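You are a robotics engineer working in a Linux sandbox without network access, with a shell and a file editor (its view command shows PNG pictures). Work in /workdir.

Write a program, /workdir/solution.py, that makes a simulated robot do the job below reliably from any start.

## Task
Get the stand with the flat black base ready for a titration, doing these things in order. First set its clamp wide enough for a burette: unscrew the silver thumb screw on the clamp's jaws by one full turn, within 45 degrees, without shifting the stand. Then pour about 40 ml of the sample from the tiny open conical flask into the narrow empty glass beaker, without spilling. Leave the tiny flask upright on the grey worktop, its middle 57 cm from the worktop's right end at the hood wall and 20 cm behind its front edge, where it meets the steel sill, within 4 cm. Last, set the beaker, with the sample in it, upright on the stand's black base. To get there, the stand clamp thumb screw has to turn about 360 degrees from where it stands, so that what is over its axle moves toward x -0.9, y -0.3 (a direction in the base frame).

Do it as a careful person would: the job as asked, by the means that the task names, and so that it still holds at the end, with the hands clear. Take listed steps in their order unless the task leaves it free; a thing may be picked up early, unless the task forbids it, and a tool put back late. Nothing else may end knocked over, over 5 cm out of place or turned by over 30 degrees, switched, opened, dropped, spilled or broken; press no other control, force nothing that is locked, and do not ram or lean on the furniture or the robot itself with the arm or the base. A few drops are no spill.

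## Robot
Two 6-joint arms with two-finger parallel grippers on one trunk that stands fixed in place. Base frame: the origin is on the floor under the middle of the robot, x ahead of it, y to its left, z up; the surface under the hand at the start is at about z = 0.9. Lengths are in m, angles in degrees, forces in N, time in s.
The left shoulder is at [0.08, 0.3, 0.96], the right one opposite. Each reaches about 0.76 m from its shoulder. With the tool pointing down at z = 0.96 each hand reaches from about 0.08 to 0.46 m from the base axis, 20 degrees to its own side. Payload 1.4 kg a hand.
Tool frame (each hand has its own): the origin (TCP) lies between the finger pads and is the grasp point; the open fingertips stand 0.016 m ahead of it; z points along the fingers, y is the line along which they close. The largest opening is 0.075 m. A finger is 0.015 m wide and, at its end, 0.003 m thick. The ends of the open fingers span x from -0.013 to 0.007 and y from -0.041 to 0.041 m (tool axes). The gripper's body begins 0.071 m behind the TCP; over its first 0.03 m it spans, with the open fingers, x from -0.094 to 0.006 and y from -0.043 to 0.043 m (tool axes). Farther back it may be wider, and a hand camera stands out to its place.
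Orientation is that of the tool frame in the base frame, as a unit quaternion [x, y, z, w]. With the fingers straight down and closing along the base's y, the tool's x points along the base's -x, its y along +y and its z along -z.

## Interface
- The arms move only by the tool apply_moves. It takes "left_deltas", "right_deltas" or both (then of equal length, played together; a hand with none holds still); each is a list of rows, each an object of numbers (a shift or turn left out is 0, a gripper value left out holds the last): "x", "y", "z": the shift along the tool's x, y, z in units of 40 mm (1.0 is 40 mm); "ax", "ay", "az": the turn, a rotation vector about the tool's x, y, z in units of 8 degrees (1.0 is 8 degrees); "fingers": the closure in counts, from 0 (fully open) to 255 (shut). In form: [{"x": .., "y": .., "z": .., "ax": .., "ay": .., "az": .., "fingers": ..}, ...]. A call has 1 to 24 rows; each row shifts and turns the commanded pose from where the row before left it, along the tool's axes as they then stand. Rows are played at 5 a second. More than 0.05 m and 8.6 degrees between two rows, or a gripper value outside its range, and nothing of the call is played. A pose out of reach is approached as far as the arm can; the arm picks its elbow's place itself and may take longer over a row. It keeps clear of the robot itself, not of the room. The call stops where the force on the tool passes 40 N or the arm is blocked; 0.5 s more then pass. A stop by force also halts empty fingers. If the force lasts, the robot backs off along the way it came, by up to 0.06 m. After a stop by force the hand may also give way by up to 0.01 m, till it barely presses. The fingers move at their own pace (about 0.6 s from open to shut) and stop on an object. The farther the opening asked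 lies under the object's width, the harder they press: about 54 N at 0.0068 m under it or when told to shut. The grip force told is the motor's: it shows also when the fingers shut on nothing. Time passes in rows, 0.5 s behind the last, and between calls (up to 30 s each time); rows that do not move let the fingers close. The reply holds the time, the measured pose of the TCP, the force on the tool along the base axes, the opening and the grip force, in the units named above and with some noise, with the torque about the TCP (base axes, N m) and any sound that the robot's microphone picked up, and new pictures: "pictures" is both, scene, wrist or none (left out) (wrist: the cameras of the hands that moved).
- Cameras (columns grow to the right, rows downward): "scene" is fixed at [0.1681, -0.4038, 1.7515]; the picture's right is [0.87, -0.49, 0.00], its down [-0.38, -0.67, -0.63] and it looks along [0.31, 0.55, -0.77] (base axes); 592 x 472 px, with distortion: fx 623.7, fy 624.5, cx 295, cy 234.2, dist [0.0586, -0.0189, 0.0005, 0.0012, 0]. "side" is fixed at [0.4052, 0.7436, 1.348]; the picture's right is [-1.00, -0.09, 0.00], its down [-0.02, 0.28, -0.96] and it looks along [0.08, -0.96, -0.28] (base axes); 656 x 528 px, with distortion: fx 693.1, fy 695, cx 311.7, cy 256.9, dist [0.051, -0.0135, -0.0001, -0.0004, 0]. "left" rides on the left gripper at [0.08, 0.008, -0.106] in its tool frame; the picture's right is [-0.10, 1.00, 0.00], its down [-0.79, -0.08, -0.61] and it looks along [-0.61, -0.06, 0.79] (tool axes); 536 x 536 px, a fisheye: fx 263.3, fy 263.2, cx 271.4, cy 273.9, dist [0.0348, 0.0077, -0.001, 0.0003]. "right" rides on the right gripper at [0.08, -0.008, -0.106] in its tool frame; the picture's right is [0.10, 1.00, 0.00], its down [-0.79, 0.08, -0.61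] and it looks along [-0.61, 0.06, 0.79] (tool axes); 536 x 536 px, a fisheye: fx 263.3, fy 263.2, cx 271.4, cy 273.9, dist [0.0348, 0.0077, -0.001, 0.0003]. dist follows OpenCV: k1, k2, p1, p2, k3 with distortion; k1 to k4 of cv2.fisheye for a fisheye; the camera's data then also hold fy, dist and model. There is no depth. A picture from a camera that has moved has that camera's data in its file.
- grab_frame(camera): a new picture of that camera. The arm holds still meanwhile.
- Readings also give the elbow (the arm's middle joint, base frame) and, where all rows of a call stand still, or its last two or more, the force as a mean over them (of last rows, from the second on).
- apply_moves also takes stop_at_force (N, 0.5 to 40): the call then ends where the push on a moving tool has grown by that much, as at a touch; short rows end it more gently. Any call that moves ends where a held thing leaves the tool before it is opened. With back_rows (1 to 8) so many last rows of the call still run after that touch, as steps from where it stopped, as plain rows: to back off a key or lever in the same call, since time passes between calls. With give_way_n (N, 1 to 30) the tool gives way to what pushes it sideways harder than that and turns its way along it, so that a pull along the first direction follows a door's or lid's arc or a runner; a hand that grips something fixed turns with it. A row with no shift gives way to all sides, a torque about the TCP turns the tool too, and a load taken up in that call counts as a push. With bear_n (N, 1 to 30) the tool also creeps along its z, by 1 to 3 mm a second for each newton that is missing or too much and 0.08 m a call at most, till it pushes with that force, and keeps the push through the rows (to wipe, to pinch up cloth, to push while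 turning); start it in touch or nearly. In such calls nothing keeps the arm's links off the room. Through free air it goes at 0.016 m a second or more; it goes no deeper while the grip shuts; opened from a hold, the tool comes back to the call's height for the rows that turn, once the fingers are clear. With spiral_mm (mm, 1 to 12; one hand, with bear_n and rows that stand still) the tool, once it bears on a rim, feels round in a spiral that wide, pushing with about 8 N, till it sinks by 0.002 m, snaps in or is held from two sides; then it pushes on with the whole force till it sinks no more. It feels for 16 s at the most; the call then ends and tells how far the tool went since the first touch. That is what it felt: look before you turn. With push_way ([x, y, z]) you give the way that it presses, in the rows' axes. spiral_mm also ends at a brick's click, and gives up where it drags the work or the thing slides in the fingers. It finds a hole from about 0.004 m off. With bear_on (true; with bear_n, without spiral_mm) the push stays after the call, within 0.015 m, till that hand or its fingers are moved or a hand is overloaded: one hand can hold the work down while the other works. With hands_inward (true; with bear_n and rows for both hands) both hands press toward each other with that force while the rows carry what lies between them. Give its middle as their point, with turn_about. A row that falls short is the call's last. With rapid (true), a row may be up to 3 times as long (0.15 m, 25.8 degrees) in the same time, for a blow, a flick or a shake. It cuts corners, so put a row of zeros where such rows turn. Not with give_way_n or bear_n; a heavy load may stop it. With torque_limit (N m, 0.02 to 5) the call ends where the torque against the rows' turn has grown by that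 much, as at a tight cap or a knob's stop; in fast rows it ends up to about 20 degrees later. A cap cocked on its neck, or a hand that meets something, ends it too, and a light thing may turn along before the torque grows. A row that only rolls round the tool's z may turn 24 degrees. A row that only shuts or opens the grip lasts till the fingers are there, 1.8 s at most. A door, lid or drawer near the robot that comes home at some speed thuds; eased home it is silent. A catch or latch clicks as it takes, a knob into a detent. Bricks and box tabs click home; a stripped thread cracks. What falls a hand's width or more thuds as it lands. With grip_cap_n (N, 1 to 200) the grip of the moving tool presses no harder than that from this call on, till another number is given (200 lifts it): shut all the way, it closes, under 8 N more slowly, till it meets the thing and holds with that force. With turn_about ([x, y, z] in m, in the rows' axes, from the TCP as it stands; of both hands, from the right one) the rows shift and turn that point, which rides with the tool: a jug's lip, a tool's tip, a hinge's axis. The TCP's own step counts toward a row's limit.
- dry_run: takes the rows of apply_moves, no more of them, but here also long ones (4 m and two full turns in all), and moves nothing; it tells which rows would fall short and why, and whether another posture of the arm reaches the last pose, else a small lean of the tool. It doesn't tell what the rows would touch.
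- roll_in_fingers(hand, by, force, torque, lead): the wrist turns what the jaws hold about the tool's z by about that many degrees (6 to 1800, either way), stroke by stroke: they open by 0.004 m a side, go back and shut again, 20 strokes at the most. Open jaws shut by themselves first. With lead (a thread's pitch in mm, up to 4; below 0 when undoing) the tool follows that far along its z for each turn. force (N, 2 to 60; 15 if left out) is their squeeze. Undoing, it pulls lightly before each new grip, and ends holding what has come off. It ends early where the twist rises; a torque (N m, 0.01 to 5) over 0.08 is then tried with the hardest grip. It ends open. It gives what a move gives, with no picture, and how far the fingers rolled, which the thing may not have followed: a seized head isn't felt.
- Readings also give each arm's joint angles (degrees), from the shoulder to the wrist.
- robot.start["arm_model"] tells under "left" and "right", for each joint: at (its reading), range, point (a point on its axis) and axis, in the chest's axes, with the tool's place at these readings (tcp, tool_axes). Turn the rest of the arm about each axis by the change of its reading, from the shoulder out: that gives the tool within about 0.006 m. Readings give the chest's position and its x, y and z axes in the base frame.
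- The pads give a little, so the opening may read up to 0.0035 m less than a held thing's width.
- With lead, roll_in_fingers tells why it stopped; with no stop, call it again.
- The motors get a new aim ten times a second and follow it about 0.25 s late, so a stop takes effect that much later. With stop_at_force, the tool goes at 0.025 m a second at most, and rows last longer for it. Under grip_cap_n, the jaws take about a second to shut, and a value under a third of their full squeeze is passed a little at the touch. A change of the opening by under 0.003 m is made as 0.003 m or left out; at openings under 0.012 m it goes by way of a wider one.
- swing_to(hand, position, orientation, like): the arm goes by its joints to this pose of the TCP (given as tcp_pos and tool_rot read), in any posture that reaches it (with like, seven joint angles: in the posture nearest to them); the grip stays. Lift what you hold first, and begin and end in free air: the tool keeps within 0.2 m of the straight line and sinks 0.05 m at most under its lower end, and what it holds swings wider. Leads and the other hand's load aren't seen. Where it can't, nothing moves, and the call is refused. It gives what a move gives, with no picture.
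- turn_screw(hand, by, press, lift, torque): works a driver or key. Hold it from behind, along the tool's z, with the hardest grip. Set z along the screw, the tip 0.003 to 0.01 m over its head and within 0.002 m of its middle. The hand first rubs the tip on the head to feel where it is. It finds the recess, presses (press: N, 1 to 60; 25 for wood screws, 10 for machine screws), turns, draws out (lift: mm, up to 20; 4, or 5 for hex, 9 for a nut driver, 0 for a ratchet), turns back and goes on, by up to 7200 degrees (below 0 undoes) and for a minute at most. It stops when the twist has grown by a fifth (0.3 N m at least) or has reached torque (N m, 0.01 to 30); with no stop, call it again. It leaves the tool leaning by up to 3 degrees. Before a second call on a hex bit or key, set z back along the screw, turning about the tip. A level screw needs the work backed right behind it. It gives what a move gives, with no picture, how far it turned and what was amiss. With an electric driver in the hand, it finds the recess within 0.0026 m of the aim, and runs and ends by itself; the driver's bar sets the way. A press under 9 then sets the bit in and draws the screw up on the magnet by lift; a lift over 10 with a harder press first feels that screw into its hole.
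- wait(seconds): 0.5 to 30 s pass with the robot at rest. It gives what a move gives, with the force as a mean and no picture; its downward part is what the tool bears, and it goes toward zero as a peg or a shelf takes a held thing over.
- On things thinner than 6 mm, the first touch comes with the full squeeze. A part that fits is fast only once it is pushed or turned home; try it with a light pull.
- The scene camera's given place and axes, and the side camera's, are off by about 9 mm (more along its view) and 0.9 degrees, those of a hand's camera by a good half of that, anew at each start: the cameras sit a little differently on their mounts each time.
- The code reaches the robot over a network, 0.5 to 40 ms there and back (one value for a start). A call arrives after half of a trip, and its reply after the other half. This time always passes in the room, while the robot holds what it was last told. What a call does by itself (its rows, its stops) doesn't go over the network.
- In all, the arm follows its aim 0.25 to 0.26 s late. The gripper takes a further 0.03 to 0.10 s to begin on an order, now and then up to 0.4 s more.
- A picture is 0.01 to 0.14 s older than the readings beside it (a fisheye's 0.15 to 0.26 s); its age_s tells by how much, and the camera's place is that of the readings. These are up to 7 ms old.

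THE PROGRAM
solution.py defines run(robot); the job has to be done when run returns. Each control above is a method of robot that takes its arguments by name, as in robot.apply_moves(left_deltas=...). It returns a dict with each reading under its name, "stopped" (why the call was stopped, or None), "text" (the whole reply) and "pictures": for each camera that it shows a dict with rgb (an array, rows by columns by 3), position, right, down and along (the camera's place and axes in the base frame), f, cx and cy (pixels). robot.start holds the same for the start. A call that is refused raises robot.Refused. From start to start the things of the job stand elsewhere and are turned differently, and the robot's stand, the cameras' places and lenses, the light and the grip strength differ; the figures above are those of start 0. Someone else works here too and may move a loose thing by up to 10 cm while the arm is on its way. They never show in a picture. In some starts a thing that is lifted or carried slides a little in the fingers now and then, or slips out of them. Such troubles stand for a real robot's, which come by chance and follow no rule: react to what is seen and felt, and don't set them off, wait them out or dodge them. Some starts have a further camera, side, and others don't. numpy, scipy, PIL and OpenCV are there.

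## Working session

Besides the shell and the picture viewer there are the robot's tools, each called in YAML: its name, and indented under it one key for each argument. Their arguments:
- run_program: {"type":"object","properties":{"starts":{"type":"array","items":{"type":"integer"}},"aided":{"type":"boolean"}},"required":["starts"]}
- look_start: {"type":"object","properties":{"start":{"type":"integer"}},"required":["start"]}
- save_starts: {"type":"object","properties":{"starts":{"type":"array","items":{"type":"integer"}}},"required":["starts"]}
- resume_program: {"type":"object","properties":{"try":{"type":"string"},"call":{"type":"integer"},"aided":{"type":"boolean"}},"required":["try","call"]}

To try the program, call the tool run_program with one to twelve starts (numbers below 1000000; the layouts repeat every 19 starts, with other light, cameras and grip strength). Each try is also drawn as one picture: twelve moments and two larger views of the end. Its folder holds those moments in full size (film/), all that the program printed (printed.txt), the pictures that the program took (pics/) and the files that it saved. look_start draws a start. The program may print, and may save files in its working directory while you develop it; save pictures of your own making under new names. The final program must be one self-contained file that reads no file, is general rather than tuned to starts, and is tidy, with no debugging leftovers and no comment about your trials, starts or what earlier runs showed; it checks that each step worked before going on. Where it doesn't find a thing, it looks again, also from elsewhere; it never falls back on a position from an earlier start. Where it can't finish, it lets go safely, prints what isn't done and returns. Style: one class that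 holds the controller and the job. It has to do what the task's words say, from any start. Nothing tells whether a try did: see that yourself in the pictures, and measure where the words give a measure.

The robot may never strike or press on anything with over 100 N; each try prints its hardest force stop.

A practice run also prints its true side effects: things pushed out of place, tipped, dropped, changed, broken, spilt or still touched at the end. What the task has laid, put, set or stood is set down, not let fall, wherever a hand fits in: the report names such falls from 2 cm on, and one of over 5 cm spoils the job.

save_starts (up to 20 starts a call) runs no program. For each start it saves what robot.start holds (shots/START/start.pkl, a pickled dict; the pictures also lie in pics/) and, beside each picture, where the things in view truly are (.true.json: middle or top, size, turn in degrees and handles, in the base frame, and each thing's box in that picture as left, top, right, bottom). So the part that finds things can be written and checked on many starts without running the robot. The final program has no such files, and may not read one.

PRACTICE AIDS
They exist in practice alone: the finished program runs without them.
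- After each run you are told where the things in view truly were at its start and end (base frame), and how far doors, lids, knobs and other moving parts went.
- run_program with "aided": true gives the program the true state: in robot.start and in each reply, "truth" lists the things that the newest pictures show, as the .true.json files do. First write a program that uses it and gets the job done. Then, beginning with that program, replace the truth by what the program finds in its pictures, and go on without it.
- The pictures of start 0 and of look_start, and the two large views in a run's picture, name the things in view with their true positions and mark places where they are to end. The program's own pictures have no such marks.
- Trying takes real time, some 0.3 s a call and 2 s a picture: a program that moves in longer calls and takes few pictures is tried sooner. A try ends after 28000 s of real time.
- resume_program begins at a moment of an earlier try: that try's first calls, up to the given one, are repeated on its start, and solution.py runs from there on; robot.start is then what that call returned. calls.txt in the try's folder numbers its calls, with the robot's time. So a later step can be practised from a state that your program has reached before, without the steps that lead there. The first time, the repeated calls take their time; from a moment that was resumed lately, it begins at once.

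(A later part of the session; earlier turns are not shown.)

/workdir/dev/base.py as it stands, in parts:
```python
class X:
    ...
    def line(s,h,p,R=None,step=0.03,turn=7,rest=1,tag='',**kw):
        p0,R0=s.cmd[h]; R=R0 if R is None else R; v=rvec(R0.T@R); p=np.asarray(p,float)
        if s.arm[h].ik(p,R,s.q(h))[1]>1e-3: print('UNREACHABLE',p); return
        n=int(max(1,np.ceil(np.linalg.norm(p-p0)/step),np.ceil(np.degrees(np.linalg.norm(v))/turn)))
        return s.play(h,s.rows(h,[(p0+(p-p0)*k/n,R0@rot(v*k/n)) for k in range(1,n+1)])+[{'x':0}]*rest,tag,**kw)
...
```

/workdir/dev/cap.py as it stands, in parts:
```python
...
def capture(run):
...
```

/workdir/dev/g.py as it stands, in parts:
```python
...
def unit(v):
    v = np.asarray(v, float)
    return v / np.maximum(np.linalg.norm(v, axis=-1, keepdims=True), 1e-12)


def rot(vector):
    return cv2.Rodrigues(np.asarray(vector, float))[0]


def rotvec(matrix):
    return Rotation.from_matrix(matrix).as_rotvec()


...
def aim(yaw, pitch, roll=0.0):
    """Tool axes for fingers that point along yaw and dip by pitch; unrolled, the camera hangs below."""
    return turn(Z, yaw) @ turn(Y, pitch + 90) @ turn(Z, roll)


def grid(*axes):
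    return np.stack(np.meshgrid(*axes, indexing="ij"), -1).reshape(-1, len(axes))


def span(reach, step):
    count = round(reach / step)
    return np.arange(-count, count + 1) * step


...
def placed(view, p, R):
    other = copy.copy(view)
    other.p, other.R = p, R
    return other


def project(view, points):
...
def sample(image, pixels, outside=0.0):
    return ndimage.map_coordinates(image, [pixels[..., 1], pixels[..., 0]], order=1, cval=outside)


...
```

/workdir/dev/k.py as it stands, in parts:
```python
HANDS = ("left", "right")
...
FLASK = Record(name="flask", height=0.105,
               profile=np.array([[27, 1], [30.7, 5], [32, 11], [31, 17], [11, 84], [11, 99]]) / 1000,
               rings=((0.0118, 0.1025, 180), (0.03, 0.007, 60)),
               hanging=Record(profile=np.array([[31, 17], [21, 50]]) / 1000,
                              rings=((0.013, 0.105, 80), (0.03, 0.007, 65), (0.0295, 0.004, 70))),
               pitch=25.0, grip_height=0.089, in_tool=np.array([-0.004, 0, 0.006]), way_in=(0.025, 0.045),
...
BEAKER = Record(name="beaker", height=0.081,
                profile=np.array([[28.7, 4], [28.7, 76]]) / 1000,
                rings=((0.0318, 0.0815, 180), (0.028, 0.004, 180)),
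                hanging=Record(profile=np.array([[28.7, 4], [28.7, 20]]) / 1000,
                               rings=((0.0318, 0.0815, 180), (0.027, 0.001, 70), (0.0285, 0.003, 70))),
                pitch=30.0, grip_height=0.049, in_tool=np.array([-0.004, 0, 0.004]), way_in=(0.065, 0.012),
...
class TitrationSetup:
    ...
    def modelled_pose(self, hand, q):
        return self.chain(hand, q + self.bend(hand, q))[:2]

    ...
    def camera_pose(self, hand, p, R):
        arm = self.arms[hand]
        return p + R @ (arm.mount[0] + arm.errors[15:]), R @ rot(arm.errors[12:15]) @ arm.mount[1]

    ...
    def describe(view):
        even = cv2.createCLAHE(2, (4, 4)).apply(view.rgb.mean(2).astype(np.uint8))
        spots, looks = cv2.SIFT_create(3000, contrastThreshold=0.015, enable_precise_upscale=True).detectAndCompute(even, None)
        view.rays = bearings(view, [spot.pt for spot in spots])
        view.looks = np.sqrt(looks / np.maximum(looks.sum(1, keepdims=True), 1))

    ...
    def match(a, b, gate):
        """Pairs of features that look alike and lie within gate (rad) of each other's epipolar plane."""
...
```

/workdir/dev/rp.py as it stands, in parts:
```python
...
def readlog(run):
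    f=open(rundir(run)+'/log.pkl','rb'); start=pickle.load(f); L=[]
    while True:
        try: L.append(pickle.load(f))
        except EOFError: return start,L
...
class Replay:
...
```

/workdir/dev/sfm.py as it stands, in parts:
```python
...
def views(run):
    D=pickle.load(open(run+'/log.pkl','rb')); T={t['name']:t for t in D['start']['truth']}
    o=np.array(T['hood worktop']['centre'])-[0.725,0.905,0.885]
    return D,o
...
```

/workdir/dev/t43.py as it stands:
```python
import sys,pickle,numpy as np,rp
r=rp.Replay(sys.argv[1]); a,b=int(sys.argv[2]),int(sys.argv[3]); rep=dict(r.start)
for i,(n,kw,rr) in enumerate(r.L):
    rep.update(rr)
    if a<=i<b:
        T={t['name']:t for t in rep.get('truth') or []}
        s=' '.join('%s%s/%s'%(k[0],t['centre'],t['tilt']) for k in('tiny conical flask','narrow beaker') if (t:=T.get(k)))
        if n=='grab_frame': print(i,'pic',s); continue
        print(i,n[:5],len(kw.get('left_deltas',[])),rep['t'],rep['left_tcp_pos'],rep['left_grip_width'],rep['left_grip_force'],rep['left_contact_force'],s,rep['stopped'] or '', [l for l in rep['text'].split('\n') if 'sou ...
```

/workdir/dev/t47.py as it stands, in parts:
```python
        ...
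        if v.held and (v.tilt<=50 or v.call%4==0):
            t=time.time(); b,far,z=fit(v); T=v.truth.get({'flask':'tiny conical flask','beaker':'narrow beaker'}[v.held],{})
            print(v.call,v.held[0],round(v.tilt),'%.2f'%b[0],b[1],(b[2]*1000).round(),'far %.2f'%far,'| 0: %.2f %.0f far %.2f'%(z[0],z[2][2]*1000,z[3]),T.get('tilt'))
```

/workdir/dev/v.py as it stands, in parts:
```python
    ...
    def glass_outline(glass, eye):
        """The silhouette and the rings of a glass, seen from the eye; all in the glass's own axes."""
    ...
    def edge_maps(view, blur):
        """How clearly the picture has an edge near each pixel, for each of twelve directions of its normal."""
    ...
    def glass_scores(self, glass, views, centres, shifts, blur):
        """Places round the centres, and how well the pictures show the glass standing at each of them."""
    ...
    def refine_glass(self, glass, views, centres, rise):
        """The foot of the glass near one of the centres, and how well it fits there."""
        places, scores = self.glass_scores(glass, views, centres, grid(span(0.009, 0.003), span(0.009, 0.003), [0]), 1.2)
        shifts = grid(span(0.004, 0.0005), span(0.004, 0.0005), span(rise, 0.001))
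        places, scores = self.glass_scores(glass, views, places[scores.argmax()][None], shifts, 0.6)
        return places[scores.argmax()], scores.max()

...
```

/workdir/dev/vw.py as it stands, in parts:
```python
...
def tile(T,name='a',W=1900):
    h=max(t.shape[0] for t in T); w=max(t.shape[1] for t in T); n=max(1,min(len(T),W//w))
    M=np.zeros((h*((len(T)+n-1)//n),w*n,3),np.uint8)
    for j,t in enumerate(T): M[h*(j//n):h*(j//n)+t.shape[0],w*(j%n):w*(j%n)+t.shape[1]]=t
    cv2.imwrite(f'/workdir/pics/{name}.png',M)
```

View /workdir/pics/a.png

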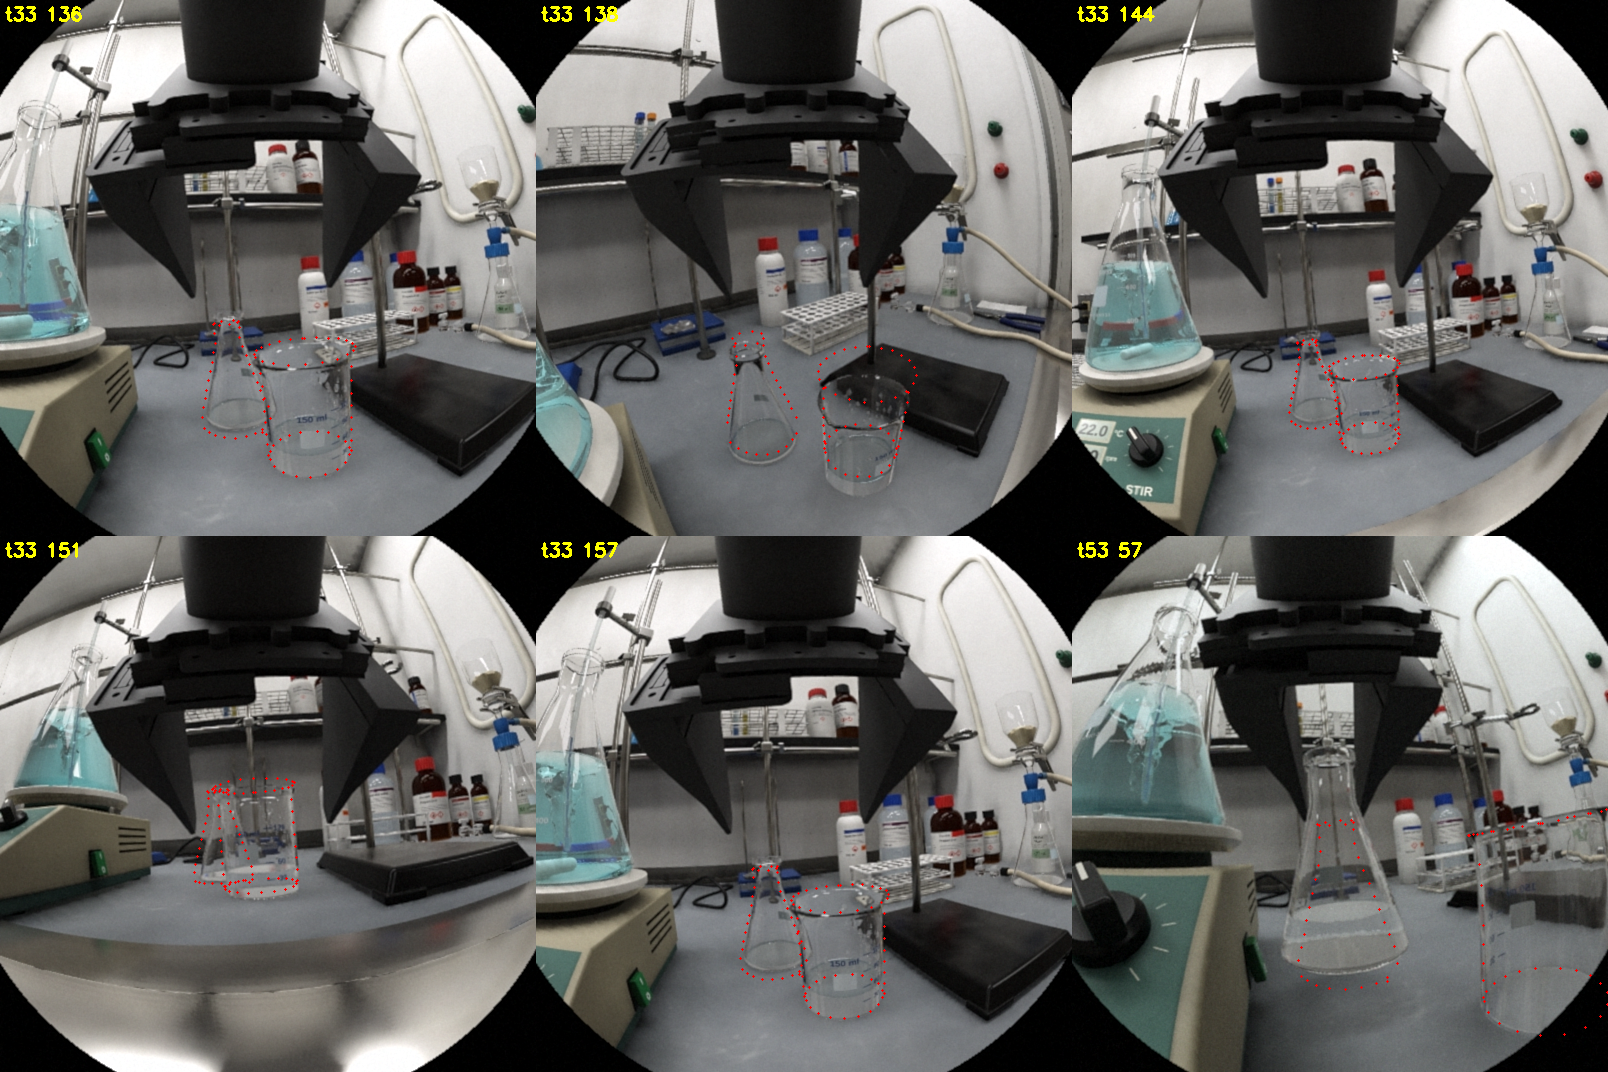

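```bash
cd /workdir/dev; export OMP_NUM_THREADS=1; python3 t43.py 019_start33 131 160 | cut -c1-75 | grep -v pic; cat > t56.py <<'E'
from ld import *
from cap import capture
for run in sys.argv[1:]:
    C=capture(run); j=TitrationSetup(rp.Replay(run)); j.calibrated=True
    for h in HANDS: j.arms[h].errors,j.arms[h].mount=C['errors'][h]
    out=[]
    for v in C['views'][16:]:
        p,R=j.camera_pose(v.hand,*j.modelled_pose(v.hand,v.q))
        if v.held is None: out.append('%d:%.1f/%.1f'%(v.call,np.linalg.norm(v.p-p)*1000,np.degrees(np.linalg.norm(rotvec(v.R@R.T)))))
    print(run,*out)
E
python3 t56.py 019_start33 019_start102
```

```text
131 apply 1 243.7 [0.6002, 0.0155, 0.9681] 0.0598 0.1 [-0.5, 0.1, 0.2] t[0.
132 apply 7 245.7 [0.5776, 0.0269, 1.0069] 0.0598 0.1 [3.7, -1.0, 0.5] t[0.
133 apply 4 247.0 [0.5774, 0.0283, 1.0471] 0.0598 0.1 [-0.2, 0.5, -2.6] t[0
134 apply 1 248.0 [0.5772, 0.0282, 1.0472] 0.0747 0.0 [0.5, -0.3, -2.0] t[0
135 apply 5 249.6 [0.4901, 0.0081, 1.0237] 0.0747 0.0 [4.2, -2.3, -0.4] t[0
137 apply 8 251.8 [0.5238, 0.0197, 1.0439] 0.0747 0.1 [5.2, -4.8, 4.7] t[0.
139 apply 8 257.6 [0.456, 0.0164, 1.0371] 0.0747 0.0 [-1.5, 2.3, -3.7] t[0.
141 apply 8 259.8 [0.501, 0.0338, 1.0812] 0.0747 0.0 [3.4, -2.1, 4.7] t[0.5
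143 apply 8 266.0 [0.4241, 0.0192, 1.061] 0.0747 0.0 [-0.7, 2.3, -3.8] t[0.
145 apply 8 268.3 [0.4792, 0.05, 1.1093] 0.0747 0.0 [3.4, -2.6, 4.0] t[0.59
147 apply 1 273.6 [0.4791, 0.0503, 1.1038] 0.0747 0.1 [0.3, -0.3, 1.4] t[0.
148 apply 10 276.2 [0.4436, -0.0225, 1.0633] 0.0747 0.1 [-3.3, 5.0, -2.9] t
150 apply 8 278.7 [0.4437, -0.0253, 0.9517] 0.0747 0.1 [1.7, -3.8, 2.7] t[0
152 apply 1 279.7 [0.4435, -0.025, 0.9505] 0.0747 0.2 [0.4, 1.0, 1.5] t[0.5
153 apply 8 281.8 [0.3787, -0.0251, 0.9606] 0.0747 0.0 [1.7, -1.5, -0.4] t[
154 apply 8 284.0 [0.3789, -0.0237, 1.057] 0.0747 0.0 [-0.4, 4.8, -2.7] t[0
155 apply 1 284.7 [0.379, -0.0237, 1.057] 0.0747 0.0 [-0.6, 4.7, -2.1] t[0.
156 apply 6 286.5 [0.4842, 0.0105, 1.0316] 0.0747 0.1 [-3.7, 3.0, -2.0] t[0
158 apply 8 288.7 [0.5158, 0.0207, 1.0552] 0.0747 0.1 [3.5, -2.4, 4.1] t[0.
019_start33 38:1.0/0.2 40:0.7/0.2 43:1.8/0.3 45:1.8/0.3 48:1.7/0.3 136:0.8/0.2 138:2.3/0.6 140:0.5/0.8 142:0.6/0.3 144:1.6/0.8 146:0.6/0.6 149:0.4/0.1 151:0.4/0.1 157:0.4/0.3 159:0.7/0.3 162:0.0/0.0 164:0.0/0.0 169:0.0/0.0 194:0.0/0.0 196:0.0/0.0 198:0.0/0.0
019_start102 38:0.6/0.2 40:0.5/0.1 42:0.4/0.1 45:0.4/0.1 47:0.4/0.1 50:0.3/0.1 130:0.5/0.2 132:0.6/0.1 134:1.3/0.4 137:0.3/0.1 139:0.3/0.1 142:0.3/0.1 166:0.8/0.2 168:0.5/0.2
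```

```bash
cd /workdir/dev; export OMP_NUM_THREADS=1; cat > t57.py <<'E'
from ld import *
from cap import capture
for run in sys.argv[1:]:
    C=capture(run); V=[v for v in C['views'] if v.hand=='left']; m0=np.median([v.mount[0] for v in V],0); R0=Rotation.from_matrix([v.mount[1] for v in V]).mean().as_matrix()
    d=[(v.call,np.linalg.norm(v.mount[0]-m0)*1000,np.degrees(np.linalg.norm(rotvec(v.mount[1]@R0.T)))) for v in V]
    print(run,' '.join('%d:%.1f/%.1f'%x for x in d if x[1]>0.6 or x[2]>0.35))
r=rp.Replay('019_start33'); print({k:(v if k!='pictures' else {a:b for a,b in v['left'].items() if a!='rgb'}) for k,v in r.L[138][2].items() if k!='truth'}.keys()); print({a:b for a,b in r.L[138][2]['pictures']['left'].items() if a!='rgb'}); print(r.L[137][2]['text'][:300]); print(r.L[138][2]['text'][:400])
E
python3 t57.py 019_start33 019_start102 019_start53 019_start104
```

```text
019_start33 140:0.6/0.1 144:0.7/0.1 151:1.0/0.1 159:1.2/0.2
019_start102 3:0.6/0.1 13:0.7/0.1 137:0.7/0.1
019_start53 115:0.6/0.1 121:0.8/0.1
019_start104 170:0.7/0.1
dict_keys(['stopped', 'text', 'taken', 'pictures'])
{'position': array([0.427 , 0.1037, 1.0805]), 'right': array([0.6692, 0.7397, 0.0714]), 'down': array([ 0.1469, -0.2258,  0.9631]), 'along': array([ 0.7284, -0.6339, -0.2597]), 'f': 263.3, 'cx': 271.4, 'cy': 273.9, 'fy': 263.2, 'dist': array([ 0.0348,  0.0077, -0.001 ,  0.0003]), 'model': 'fisheye', 'age_s': 0.189}
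t: 251.8
left_tcp_pos: [0.5238, 0.0197, 1.0439]
left_tool_rot: [0.308, 0.896, -0.098, 0.305]
left_contact_force: [5.2, -4.8, 4.7]
left_ft_torque: [0.09, 0.08, 0.03]
left_grip_width: 0.0747
left_grip_force: 0.1
left_joint angles: [30.5, 45.2, 0.0, 31.2, 66.4, 86.2, -6.2]
left_elbow: [0.239, 0.1951, 1
taken
```

```bash
cd /workdir/dev; export OMP_NUM_THREADS=1; cat > t58.py <<'E'
from ld import *
from cap import capture
run='019_start33'; C=capture(run); j=TitrationSetup(rp.Replay(run)); j.calibrated=True
V={v.call:v for v in C['views']}; r=rp.Replay(run)
good=[v for v in C['views'] if v.hand=='left' and (v.call<41 or v.call in(136,157,159))]
for v in good+[V[c] for c in(138,140,142,144,146)]: j.describe(v)
for c in(136,138,140,142,144,146,159):
    v=V[c]; M=[(w,j.match(w,v,0.16)) for w in good if np.linalg.norm(w.p-v.p)>0.02]
    def res(e):
        R=rot(e[:3])@v.R; p=v.p+e[3:]; out=[]
        for w,m in M:
            a=w.rays[m[:,0]]@w.R.T; b=v.rays[m[:,1]]@R.T; base=unit(p-w.p); out.append(np.cross(a,b)@base/np.sqrt((np.cross(base,a)**2+np.cross(base,b)**2).sum(1)+0.05))
        return np.concatenate(out)
    e=np.zeros(6)
    for s in(0.03,0.01,0.003): e=optimize.least_squares(res,e,loss='cauchy',f_scale=s,x_scale=[1,1,1,.3,.3,.3]).x
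    print(c,np.degrees(e[:3]).round(1),(e[3:]*1000).round(1),(np.abs(res(e))<0.004).sum(),(np.abs(res(0*e))<0.004).sum(),r.L[c-1][2]['left_joint angles'],r.L[c][2]['pictures']['left']['age_s'],r.L[c][2]['taken'])
print(np.degrees(j.arms['left'].limits).round().tolist())
E
python3 t58.py; grep -n "^13[5-9]\|^14[0-2]\|^15[6-9]" ../runs/019_start33/calls.txt | cut -c1-100
```

```text
136 [0.1 0.1 0.1] [-1.1  0.6  1. ] 394 390 [40.9, 21.9, 0.0, 81.7, 27.3, 115.5, 15.5] 0.193 
138 [-1.5 -2.8  0. ] [-2.6 -0.3  6.3] 491 47 [30.5, 45.2, 0.0, 31.2, 66.4, 86.2, -6.2] 0.189 
140 [ 1.6  0.5 -0.2] [ -5.1   5.9 -10.1] 1085 194 [43.4, 15.9, 0.0, 85.9, 31.0, 117.7, 17.2] 0.182 
142 [-0.5 -1.5 -0.1] [1.9 0.1 5.9] 907 200 [30.4, 38.9, 0.0, 33.5, 69.5, 86.2, -6.1] 0.198 
144 [ 0.  -0.2  0. ] [-0.2  0.  -1.7] 969 955 [46.5, 10.6, 0.0, 87.1, 35.8, 120.1, 19.3] 0.189 
146 [-0.3 -1.5  0. ] [0.3 0.1 4.9] 899 248 [30.1, 35.2, 0.0, 32.0, 74.8, 86.2, -6.5] 0.195 
159 [-0.1 -0.3  0.1] [-1.2 -0.2 -2.2] 514 511 [30.9, 40.6, 0.0, 37.3, 63.5, 86.6, -5.6] 0.202 
[[-148.0, 173.0], [-88.0, 118.0], [18.0, 175.0], [-88.0, 88.0], [2.0, 178.0], [-118.0, 118.0]]
135:135 248.0 s apply_moves
136:136 249.6 s apply_moves
137:137 249.6 s grab_frame
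138:138 251.8 s apply_moves
139:139 251.8 s grab_frame
140:140 257.6 s apply_moves
141:141 257.6 s grab_frame
142:142 259.8 s apply_moves
156:156 284.7 s apply_moves
157:157 286.5 s apply_moves
158:158 286.5 s grab_frame
159:159 288.7 s apply_moves
```

```bash
cd /workdir/dev; export OMP_NUM_THREADS=1; cat > t59.py <<'E'
from ld import *
from cap import capture
import copy,glob
j=TitrationSetup.__new__(TitrationSetup); rng=np.random.default_rng(0)
def var(g,*rings):
    q=copy.copy(g); q.rings=rings; return q
VAR={'beaker':[BEAKER,var(BEAKER,(0.0318,0.0815,180),(0.028,0.004,180),(0.027,0.001,70)),var(BEAKER,(0.0318,0.0815,180),(0.0283,0.003,80)),var(BEAKER,(0.0318,0.0815,180),(0.0275,0.002,80)),var(BEAKER,(0.031,0.081,180),(0.0275,0.002,80))],
 'flask':[FLASK,var(FLASK,(0.013,0.105,80),(0.0118,0.1025,180),(0.03,0.007,65),(0.0295,0.004,70))]}
RES={}
for d in sorted(glob.glob('/workdir/runs/01[89]*/views.pkl')):
    run=d.split('/')[-2]; V=capture(run)['views']
    for i,v in enumerate(V[16:-1],16):
        if not v.feet or v.held=='beaker' or (v.tilt>50 and v.call%5): continue
        if v.held is None and not(any(w.held for w in V[i+1:i+4])): continue
        nxt=v.held or [w.held for w in V[i+1:i+4] if w.held][0]
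        if run=='019_start33' and v.call>148 and v.call<155: continue
        for g in ([BEAKER,FLASK] if v.held is None and nxt=='flask' else [BEAKER]):
            known=v.feet[g.name]; m={b:j.edge_maps(v,b) for b in(0.6,1.0)}; j.edge_maps=lambda view,blur:m[blur]
            a=rng.uniform(0,7,6); C=known+np.vstack([[0,0,0],np.c_[np.cos(a),np.sin(a),0*a]*rng.uniform(0.025,0.1,(6,1))])
            for k,q in enumerate(VAR[g.name]):
                shown=np.array([np.isfinite(sample(v.grey,project(v,c+j.glass_outline(q,v.p-c)[0]),np.nan)).mean() for c in C])
                for b in m:
                    sc=j.glass_scores(q,[v],C,grid(span(0.005,0.001),span(0.005,0.001),span(0.002,0.002)),b)[1].reshape(7,-1).max(1)/np.maximum(shown,0.01)
                    el=np.degrees(np.arcsin(unit(v.p-known-0.04*Z)[2]))
                    R=RES.setdefault((g.name,k,b),([],[]))
                    if shown[0]>0.5: R[0].append((sc[0],el,shown[0],int(run[9:]),v.call))
                    R[1].extend((s,el) for s,w in zip(sc[1:],shown[1:]) if w>0.5)
            del j.edge_maps
for k,(t,f) in RES.items():
    t=np.array(t); f=np.array(f); print(k,len(t),'true',np.percentile(t[:,0],[0,1,5,50]).round(3),'false',np.percentile(f[:,0],[50,90,97,99,100]).round(3),'missed at min %.3f'%(f[:,0]>t[:,0].min()).mean())
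t=np.array(RES['beaker',0,0.6][0]); print(t[np.argsort(t[:,0])[:6]].round(2))
E
time python3 t59.py
```

```text
('beaker', 0, 0.6) 210 true [0.16  0.187 0.215 0.268] false [0.064 0.13  0.172 0.219 0.306] missed at min 0.046
('beaker', 0, 1.0) 210 true [0.152 0.161 0.2   0.247] false [0.057 0.12  0.16  0.204 0.281] missed at min 0.041
('beaker', 1, 0.6) 205 true [0.165 0.186 0.219 0.265] false [0.061 0.126 0.162 0.197 0.29 ] missed at min 0.028
('beaker', 1, 1.0) 205 true [0.158 0.168 0.202 0.245] false [0.053 0.117 0.15  0.188 0.263] missed at min 0.027
('beaker', 2, 0.6) 213 true [0.169 0.215 0.247 0.303] false [0.071 0.141 0.192 0.256 0.329] missed at min 0.052
('beaker', 2, 1.0) 213 true [0.14  0.193 0.228 0.279] false [0.062 0.13  0.18  0.237 0.318] missed at min 0.073
('beaker', 3, 0.6) 213 true [0.165 0.196 0.245 0.299] false [0.071 0.142 0.192 0.256 0.327] missed at min 0.054
('beaker', 3, 1.0) 213 true [0.142 0.182 0.228 0.278] false [0.062 0.129 0.179 0.243 0.309] missed at min 0.069
('beaker', 4, 0.6) 212 true [0.164 0.191 0.241 0.302] false [0.071 0.143 0.199 0.25  0.351] missed at min 0.063
('beaker', 4, 1.0) 212 true [0.141 0.183 0.229 0.279] false [0.061 0.132 0.184 0.235 0.34 ] missed at min 0.076
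('flask', 0, 0.6) 39 true [0.247 0.249 0.255 0.295] false [0.06  0.145 0.203 0.265 0.296] missed at min 0.018
('flask', 0, 1.0) 39 true [0.228 0.232 0.239 0.274] false [0.051 0.136 0.187 0.239 0.265] missed at min 0.018
('flask', 1, 0.6) 39 true [0.23  0.234 0.25  0.285] false [0.055 0.136 0.2   0.238 0.248] missed at min 0.018
('flask', 1, 1.0) 39 true [0.214 0.217 0.23  0.265] false [0.049 0.13  0.185 0.225 0.238] missed at min 0.023
[[  0.16  16.29   0.66  53.    87.  ]
 [  0.18  14.78   0.98 104.   116.  ]
 [  0.19  33.47   1.   102.   137.  ]
 [  0.21  51.41   0.71 105.   100.  ]
 [  0.21  50.37   0.72  29.    95.  ]
 [  0.21  12.25   1.    33.   111.  ]]
real	0m51.351s
user	0m49.722s
sys	0m1.158s
```

```bash
cd /workdir/dev; export OMP_NUM_THREADS=1; cat > t60.py <<'E'
from ld import *
from cap import capture
import copy,glob
j=TitrationSetup.__new__(TitrationSetup); G={'flask':FLASK,'beaker':BEAKER}
NAME={'flask':'tiny conical flask','beaker':'narrow beaker'}
R_=Record
def P(*a): return np.array(a)/1000
VAR={'flask':[FLASK.hanging],
 'beaker':[BEAKER.hanging,R_(profile=P([28.7,4],[28.7,10]),rings=((0.0318,0.0815,180),(0.0275,0.0015,75))),
   R_(profile=P([28.7,4],[28.7,10]),rings=((0.0318,0.0815,180),(0.0305,0.080,180),(0.0275,0.0015,75))),
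   R_(profile=P([28.7,4],[28.7,10]),rings=((0.031,0.081,180),(0.0275,0.0015,75))),
   R_(profile=P([28.7,4],[28.7,10]),rings=((0.031,0.082,100),(0.0275,0.0015,75))),
   R_(profile=P([28.7,4],[28.7,10]),rings=((0.0318,0.0815,180),(0.026,0.0005,75),(0.0275,0.0015,75)))]}
RES={}
for d in sorted(glob.glob('/workdir/runs/01[89]*/views.pkl')):
    run=d.split('/')[-2]; V=capture(run)['views']; first=None
    for i,v in enumerate(V):
        if not v.held: first=None; continue
        if v.tilt>50 and v.call%3: continue
        if first is None: first=v.hold
        g=G[v.held]; p,R=v.tool; m=j.edge_maps(v,1.0); j.edge_maps=lambda view,blur:m
        for k,q in enumerate(VAR[v.held]):
            ax=R@aim(0,g.pitch).T; own=placed(v,(v.p-p-R@first)@ax,ax.T@v.R)
            pl,sc=j.glass_scores(q,[own],np.outer(np.arange(-6,2),0.005*Z),grid(span(.012,.002),span(.006,.001),span(.002,.001)),1.0)
            lo=pl[:,2]<-0.007; RES.setdefault((v.held,k),[]).append((round(sc[~lo].max()-sc[lo].max(),3),run[1:3]+'_'+run[9:],v.call,round(v.tilt),round(pl[lo][sc[lo].argmax(),2]*1000)))
        del j.edge_maps
for k,r in RES.items():
    r.sort(); neg=[x for x in r if x[1]=='18_33' and k[0]=='beaker' or x[1]=='18_53' and k[0]=='flask']; pos=[x for x in r if x not in neg]
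    print(k,len(r),'slid',[float(x[0]) for x in neg][-4:],'firm',[(float(x[0]),*x[1:]) for x in pos[:(14 if k[0]=='flask' else 7)]],np.median([x[0] for x in pos]))
E
time python3 t60.py
```

```text
('flask', 0) 193 slid [-0.089, -0.05, -0.045, 0.011] firm [(-0.232, '19_53', 147, 0, -23), (-0.218, '19_53', 150, 0, -21), (-0.2, '19_53', 152, 0, -22), (-0.17, '19_53', 154, 0, -21), (0.025, '19_103', 102, 94, -8), (0.026, '19_103', 114, 50, -8), (0.031, '19_103', 99, 92, -11), (0.043, '19_33', 96, 94, -8), (0.044, '19_103', 90, 86, -8), (0.044, '19_33', 75, 77, -8), (0.049, '19_33', 90, 90, -8), (0.053, '19_33', 93, 92, -8), (0.054, '19_103', 87, 83, -8), (0.055, '19_101', 84, 80, -8)] 0.14
('beaker', 0) 48 slid [-0.07, -0.064, -0.046, -0.007] firm [(0.096, '18_53', 150, 0, -17), (0.096, '19_53', 184, 0, -10), (0.098, '19_103', 149, 0, -19), (0.098, '19_17', 156, 0, -9), (0.1, '18_53', 214, 0, -17), (0.108, '19_33', 180, 0, -32), (0.109, '19_101', 154, 0, -20)] 0.144
('beaker', 1) 48 slid [-0.052, -0.052, -0.017, 0.002] firm [(0.071, '18_53', 150, 0, -16), (0.078, '18_53', 259, 0, -16), (0.087, '18_53', 214, 0, -17), (0.098, '18_53', 182, 0, -17), (0.101, '19_103', 149, 0, -18), (0.102, '19_33', 178, 0, -13), (0.104, '19_17', 156, 0, -20)] 0.131
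('beaker', 2) 48 slid [-0.046, -0.041, -0.014, 0.016] firm [(0.068, '19_103', 149, 0, -11), (0.071, '19_33', 178, 0, -13), (0.084, '18_53', 214, 0, -16), (0.085, '18_53', 150, 0, -16), (0.091, '18_53', 182, 0, -16), (0.095, '19_103', 152, 0, -12), (0.096, '19_33', 176, 0, -11)] 0.1185
('beaker', 3) 48 slid [-0.064, -0.058, -0.026, 0.008] firm [(0.076, '18_53', 150, 0, -16), (0.085, '18_53', 214, 0, -16), (0.098, '18_53', 259, 0, -16), (0.102, '19_103', 149, 0, -18), (0.102, '19_33', 178, 0, -14), (0.109, '18_53', 182, 0, -17), (0.11, '19_33', 176, 0, -15)] 0.139
('beaker', 4) 48 slid [-0.048, -0.046, -0.022, -0.003] firm [(0.024, '18_53', 150, 0, -16), (0.027, '19_17', 156, 0, -8), (0.031, '19_53', 184, 0, -10), (0.035, '18_53', 182, 0, -16), (0.039, '18_17', 111, 0, -24), (0.039, '18_53', 214, 0, -17), (0.043, '18_53', 259, 0, -16)] 0.08499999999999999
('beaker', 5) 48 slid [-0.049, -0.048, -0.01, 0.001] firm [(0.066, '18_53', 150, 0, -17), (0.077, '18_53', 214, 0, -17), (0.084, '18_53', 259, 0, -16), (0.095, '18_53', 182, 0, -17), (0.102, '19_17', 156, 0, -20), (0.102, '19_53', 184, 0, -10), (0.104, '19_103', 149, 0, -18)] 0.154
real	0m17.882s
user	0m17.127s
sys	0m0.498s
```

```bash
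cd /workdir/dev; export OMP_NUM_THREADS=1; cat > t61.py <<'E'
import sys,rp,glob,numpy as np
for d in sorted(sum([glob.glob('/workdir/runs/%s*'%a) for a in sys.argv[1:]],[])):
    try: start,L=rp.readlog(d.split('/')[-1])
    except Exception as e: continue
    last={}; out=[]; rep=dict(start)
    for i,r in enumerate([start]+[x[2] for x in L]):
        rep.update(r)
        for t in r.get('truth') or []:
            if 'centre' not in t: continue
            c=np.array(t['centre']); n=t['name']
            if n in last and np.linalg.norm(c-last[n])>0.012 and (np.linalg.norm(np.array(rep['left_tcp_pos'])-c)>0.09 or rep['left_grip_force']<3): out.append((i,n,last[n].tolist(),c.tolist()))
            last[n]=c
    if out: print(d.split('/')[-1],out[:3])
E
python3 t61.py 018 019 01[0-6] 2>&1 | cut -c1-250
```

```text
011_start4 [(81, 'stand clamp thumb screw', [0.557, -0.192, 1.11], [0.546, -0.202, 1.11]), (81, 'stand clamp jaw', [0.527, -0.174, 1.109], [0.517, -0.182, 1.109]), (81, 'retort stand', [0.529, -0.165, 1.21], [0.52, -0.173, 1.21])]
011_start5 [(81, 'stand clamp thumb screw', [0.607, -0.042, 1.11], [0.589, -0.061, 1.11]), (81, 'stand clamp jaw', [0.577, -0.024, 1.109], [0.562, -0.039, 1.109]), (81, 'retort stand', [0.579, -0.015, 1.21], [0.566, -0.031, 1.21])]
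018_start33 [(154, 'narrow beaker', [0.49, -0.17, 0.967], [0.472, -0.167, 0.961])]
```

```bash
cd /workdir/dev; export OMP_NUM_THREADS=1; cat > t62.py <<'E'
from ld import *
from cap import capture
import glob
j=TitrationSetup.__new__(TitrationSetup)
def unwrap(v,foot,r=0.0287,label=''):
    f=np.arctan2(*(v.p-foot)[1::-1]); a=f+np.radians(np.linspace(-70,70,230)); h=np.arange(0.035,-0.003,-0.000125)
    P=foot+np.stack(np.broadcast_arrays(r*np.cos(a)[None],r*np.sin(a)[None],h[:,None]),-1)
    uv=project(v,P).astype(np.float32); im=cv2.remap(np.ascontiguousarray(v.rgb[...,::-1]),uv[...,0],uv[...,1],cv2.INTER_CUBIC)
    m=np.median(im,(0,1)); im=np.clip((im-m)*2.2+128,0,255).astype(np.uint8)
    for ml in range(0,71,10):
        y=int(round((0.035-0.0042-ml*0.0004)/0.000125)); cv2.line(im,(0,y),(12,y),(0,0,255),1); cv2.line(im,(108,y),(122,y),(0,0,255),1); cv2.putText(im,str(ml),(14,y+4),0,0.4,(0,0,255),1)
    cv2.putText(im,label,(60,14),0,0.45,(0,255,255),1); return im
T=[]
for d in sorted(sum([glob.glob('/workdir/runs/%s*/log.pkl'%a) for a in sys.argv[1:]],[])):
    run=d.split('/')[-2]; V=capture(run)['views']; ks=[i for i,v in enumerate(V) if v.held=='beaker']
    if not ks: continue
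    v=V[ks[0]-1]; foot,s=j.refine_glass(BEAKER,[v,V[ks[0]-3]],v.feet['beaker'][None],0.005)
    T.append(unwrap(v,foot,label=run[9:]))
tile(T,W=1850)
E
python3 t62.py 019
```

```text
(no output)
```

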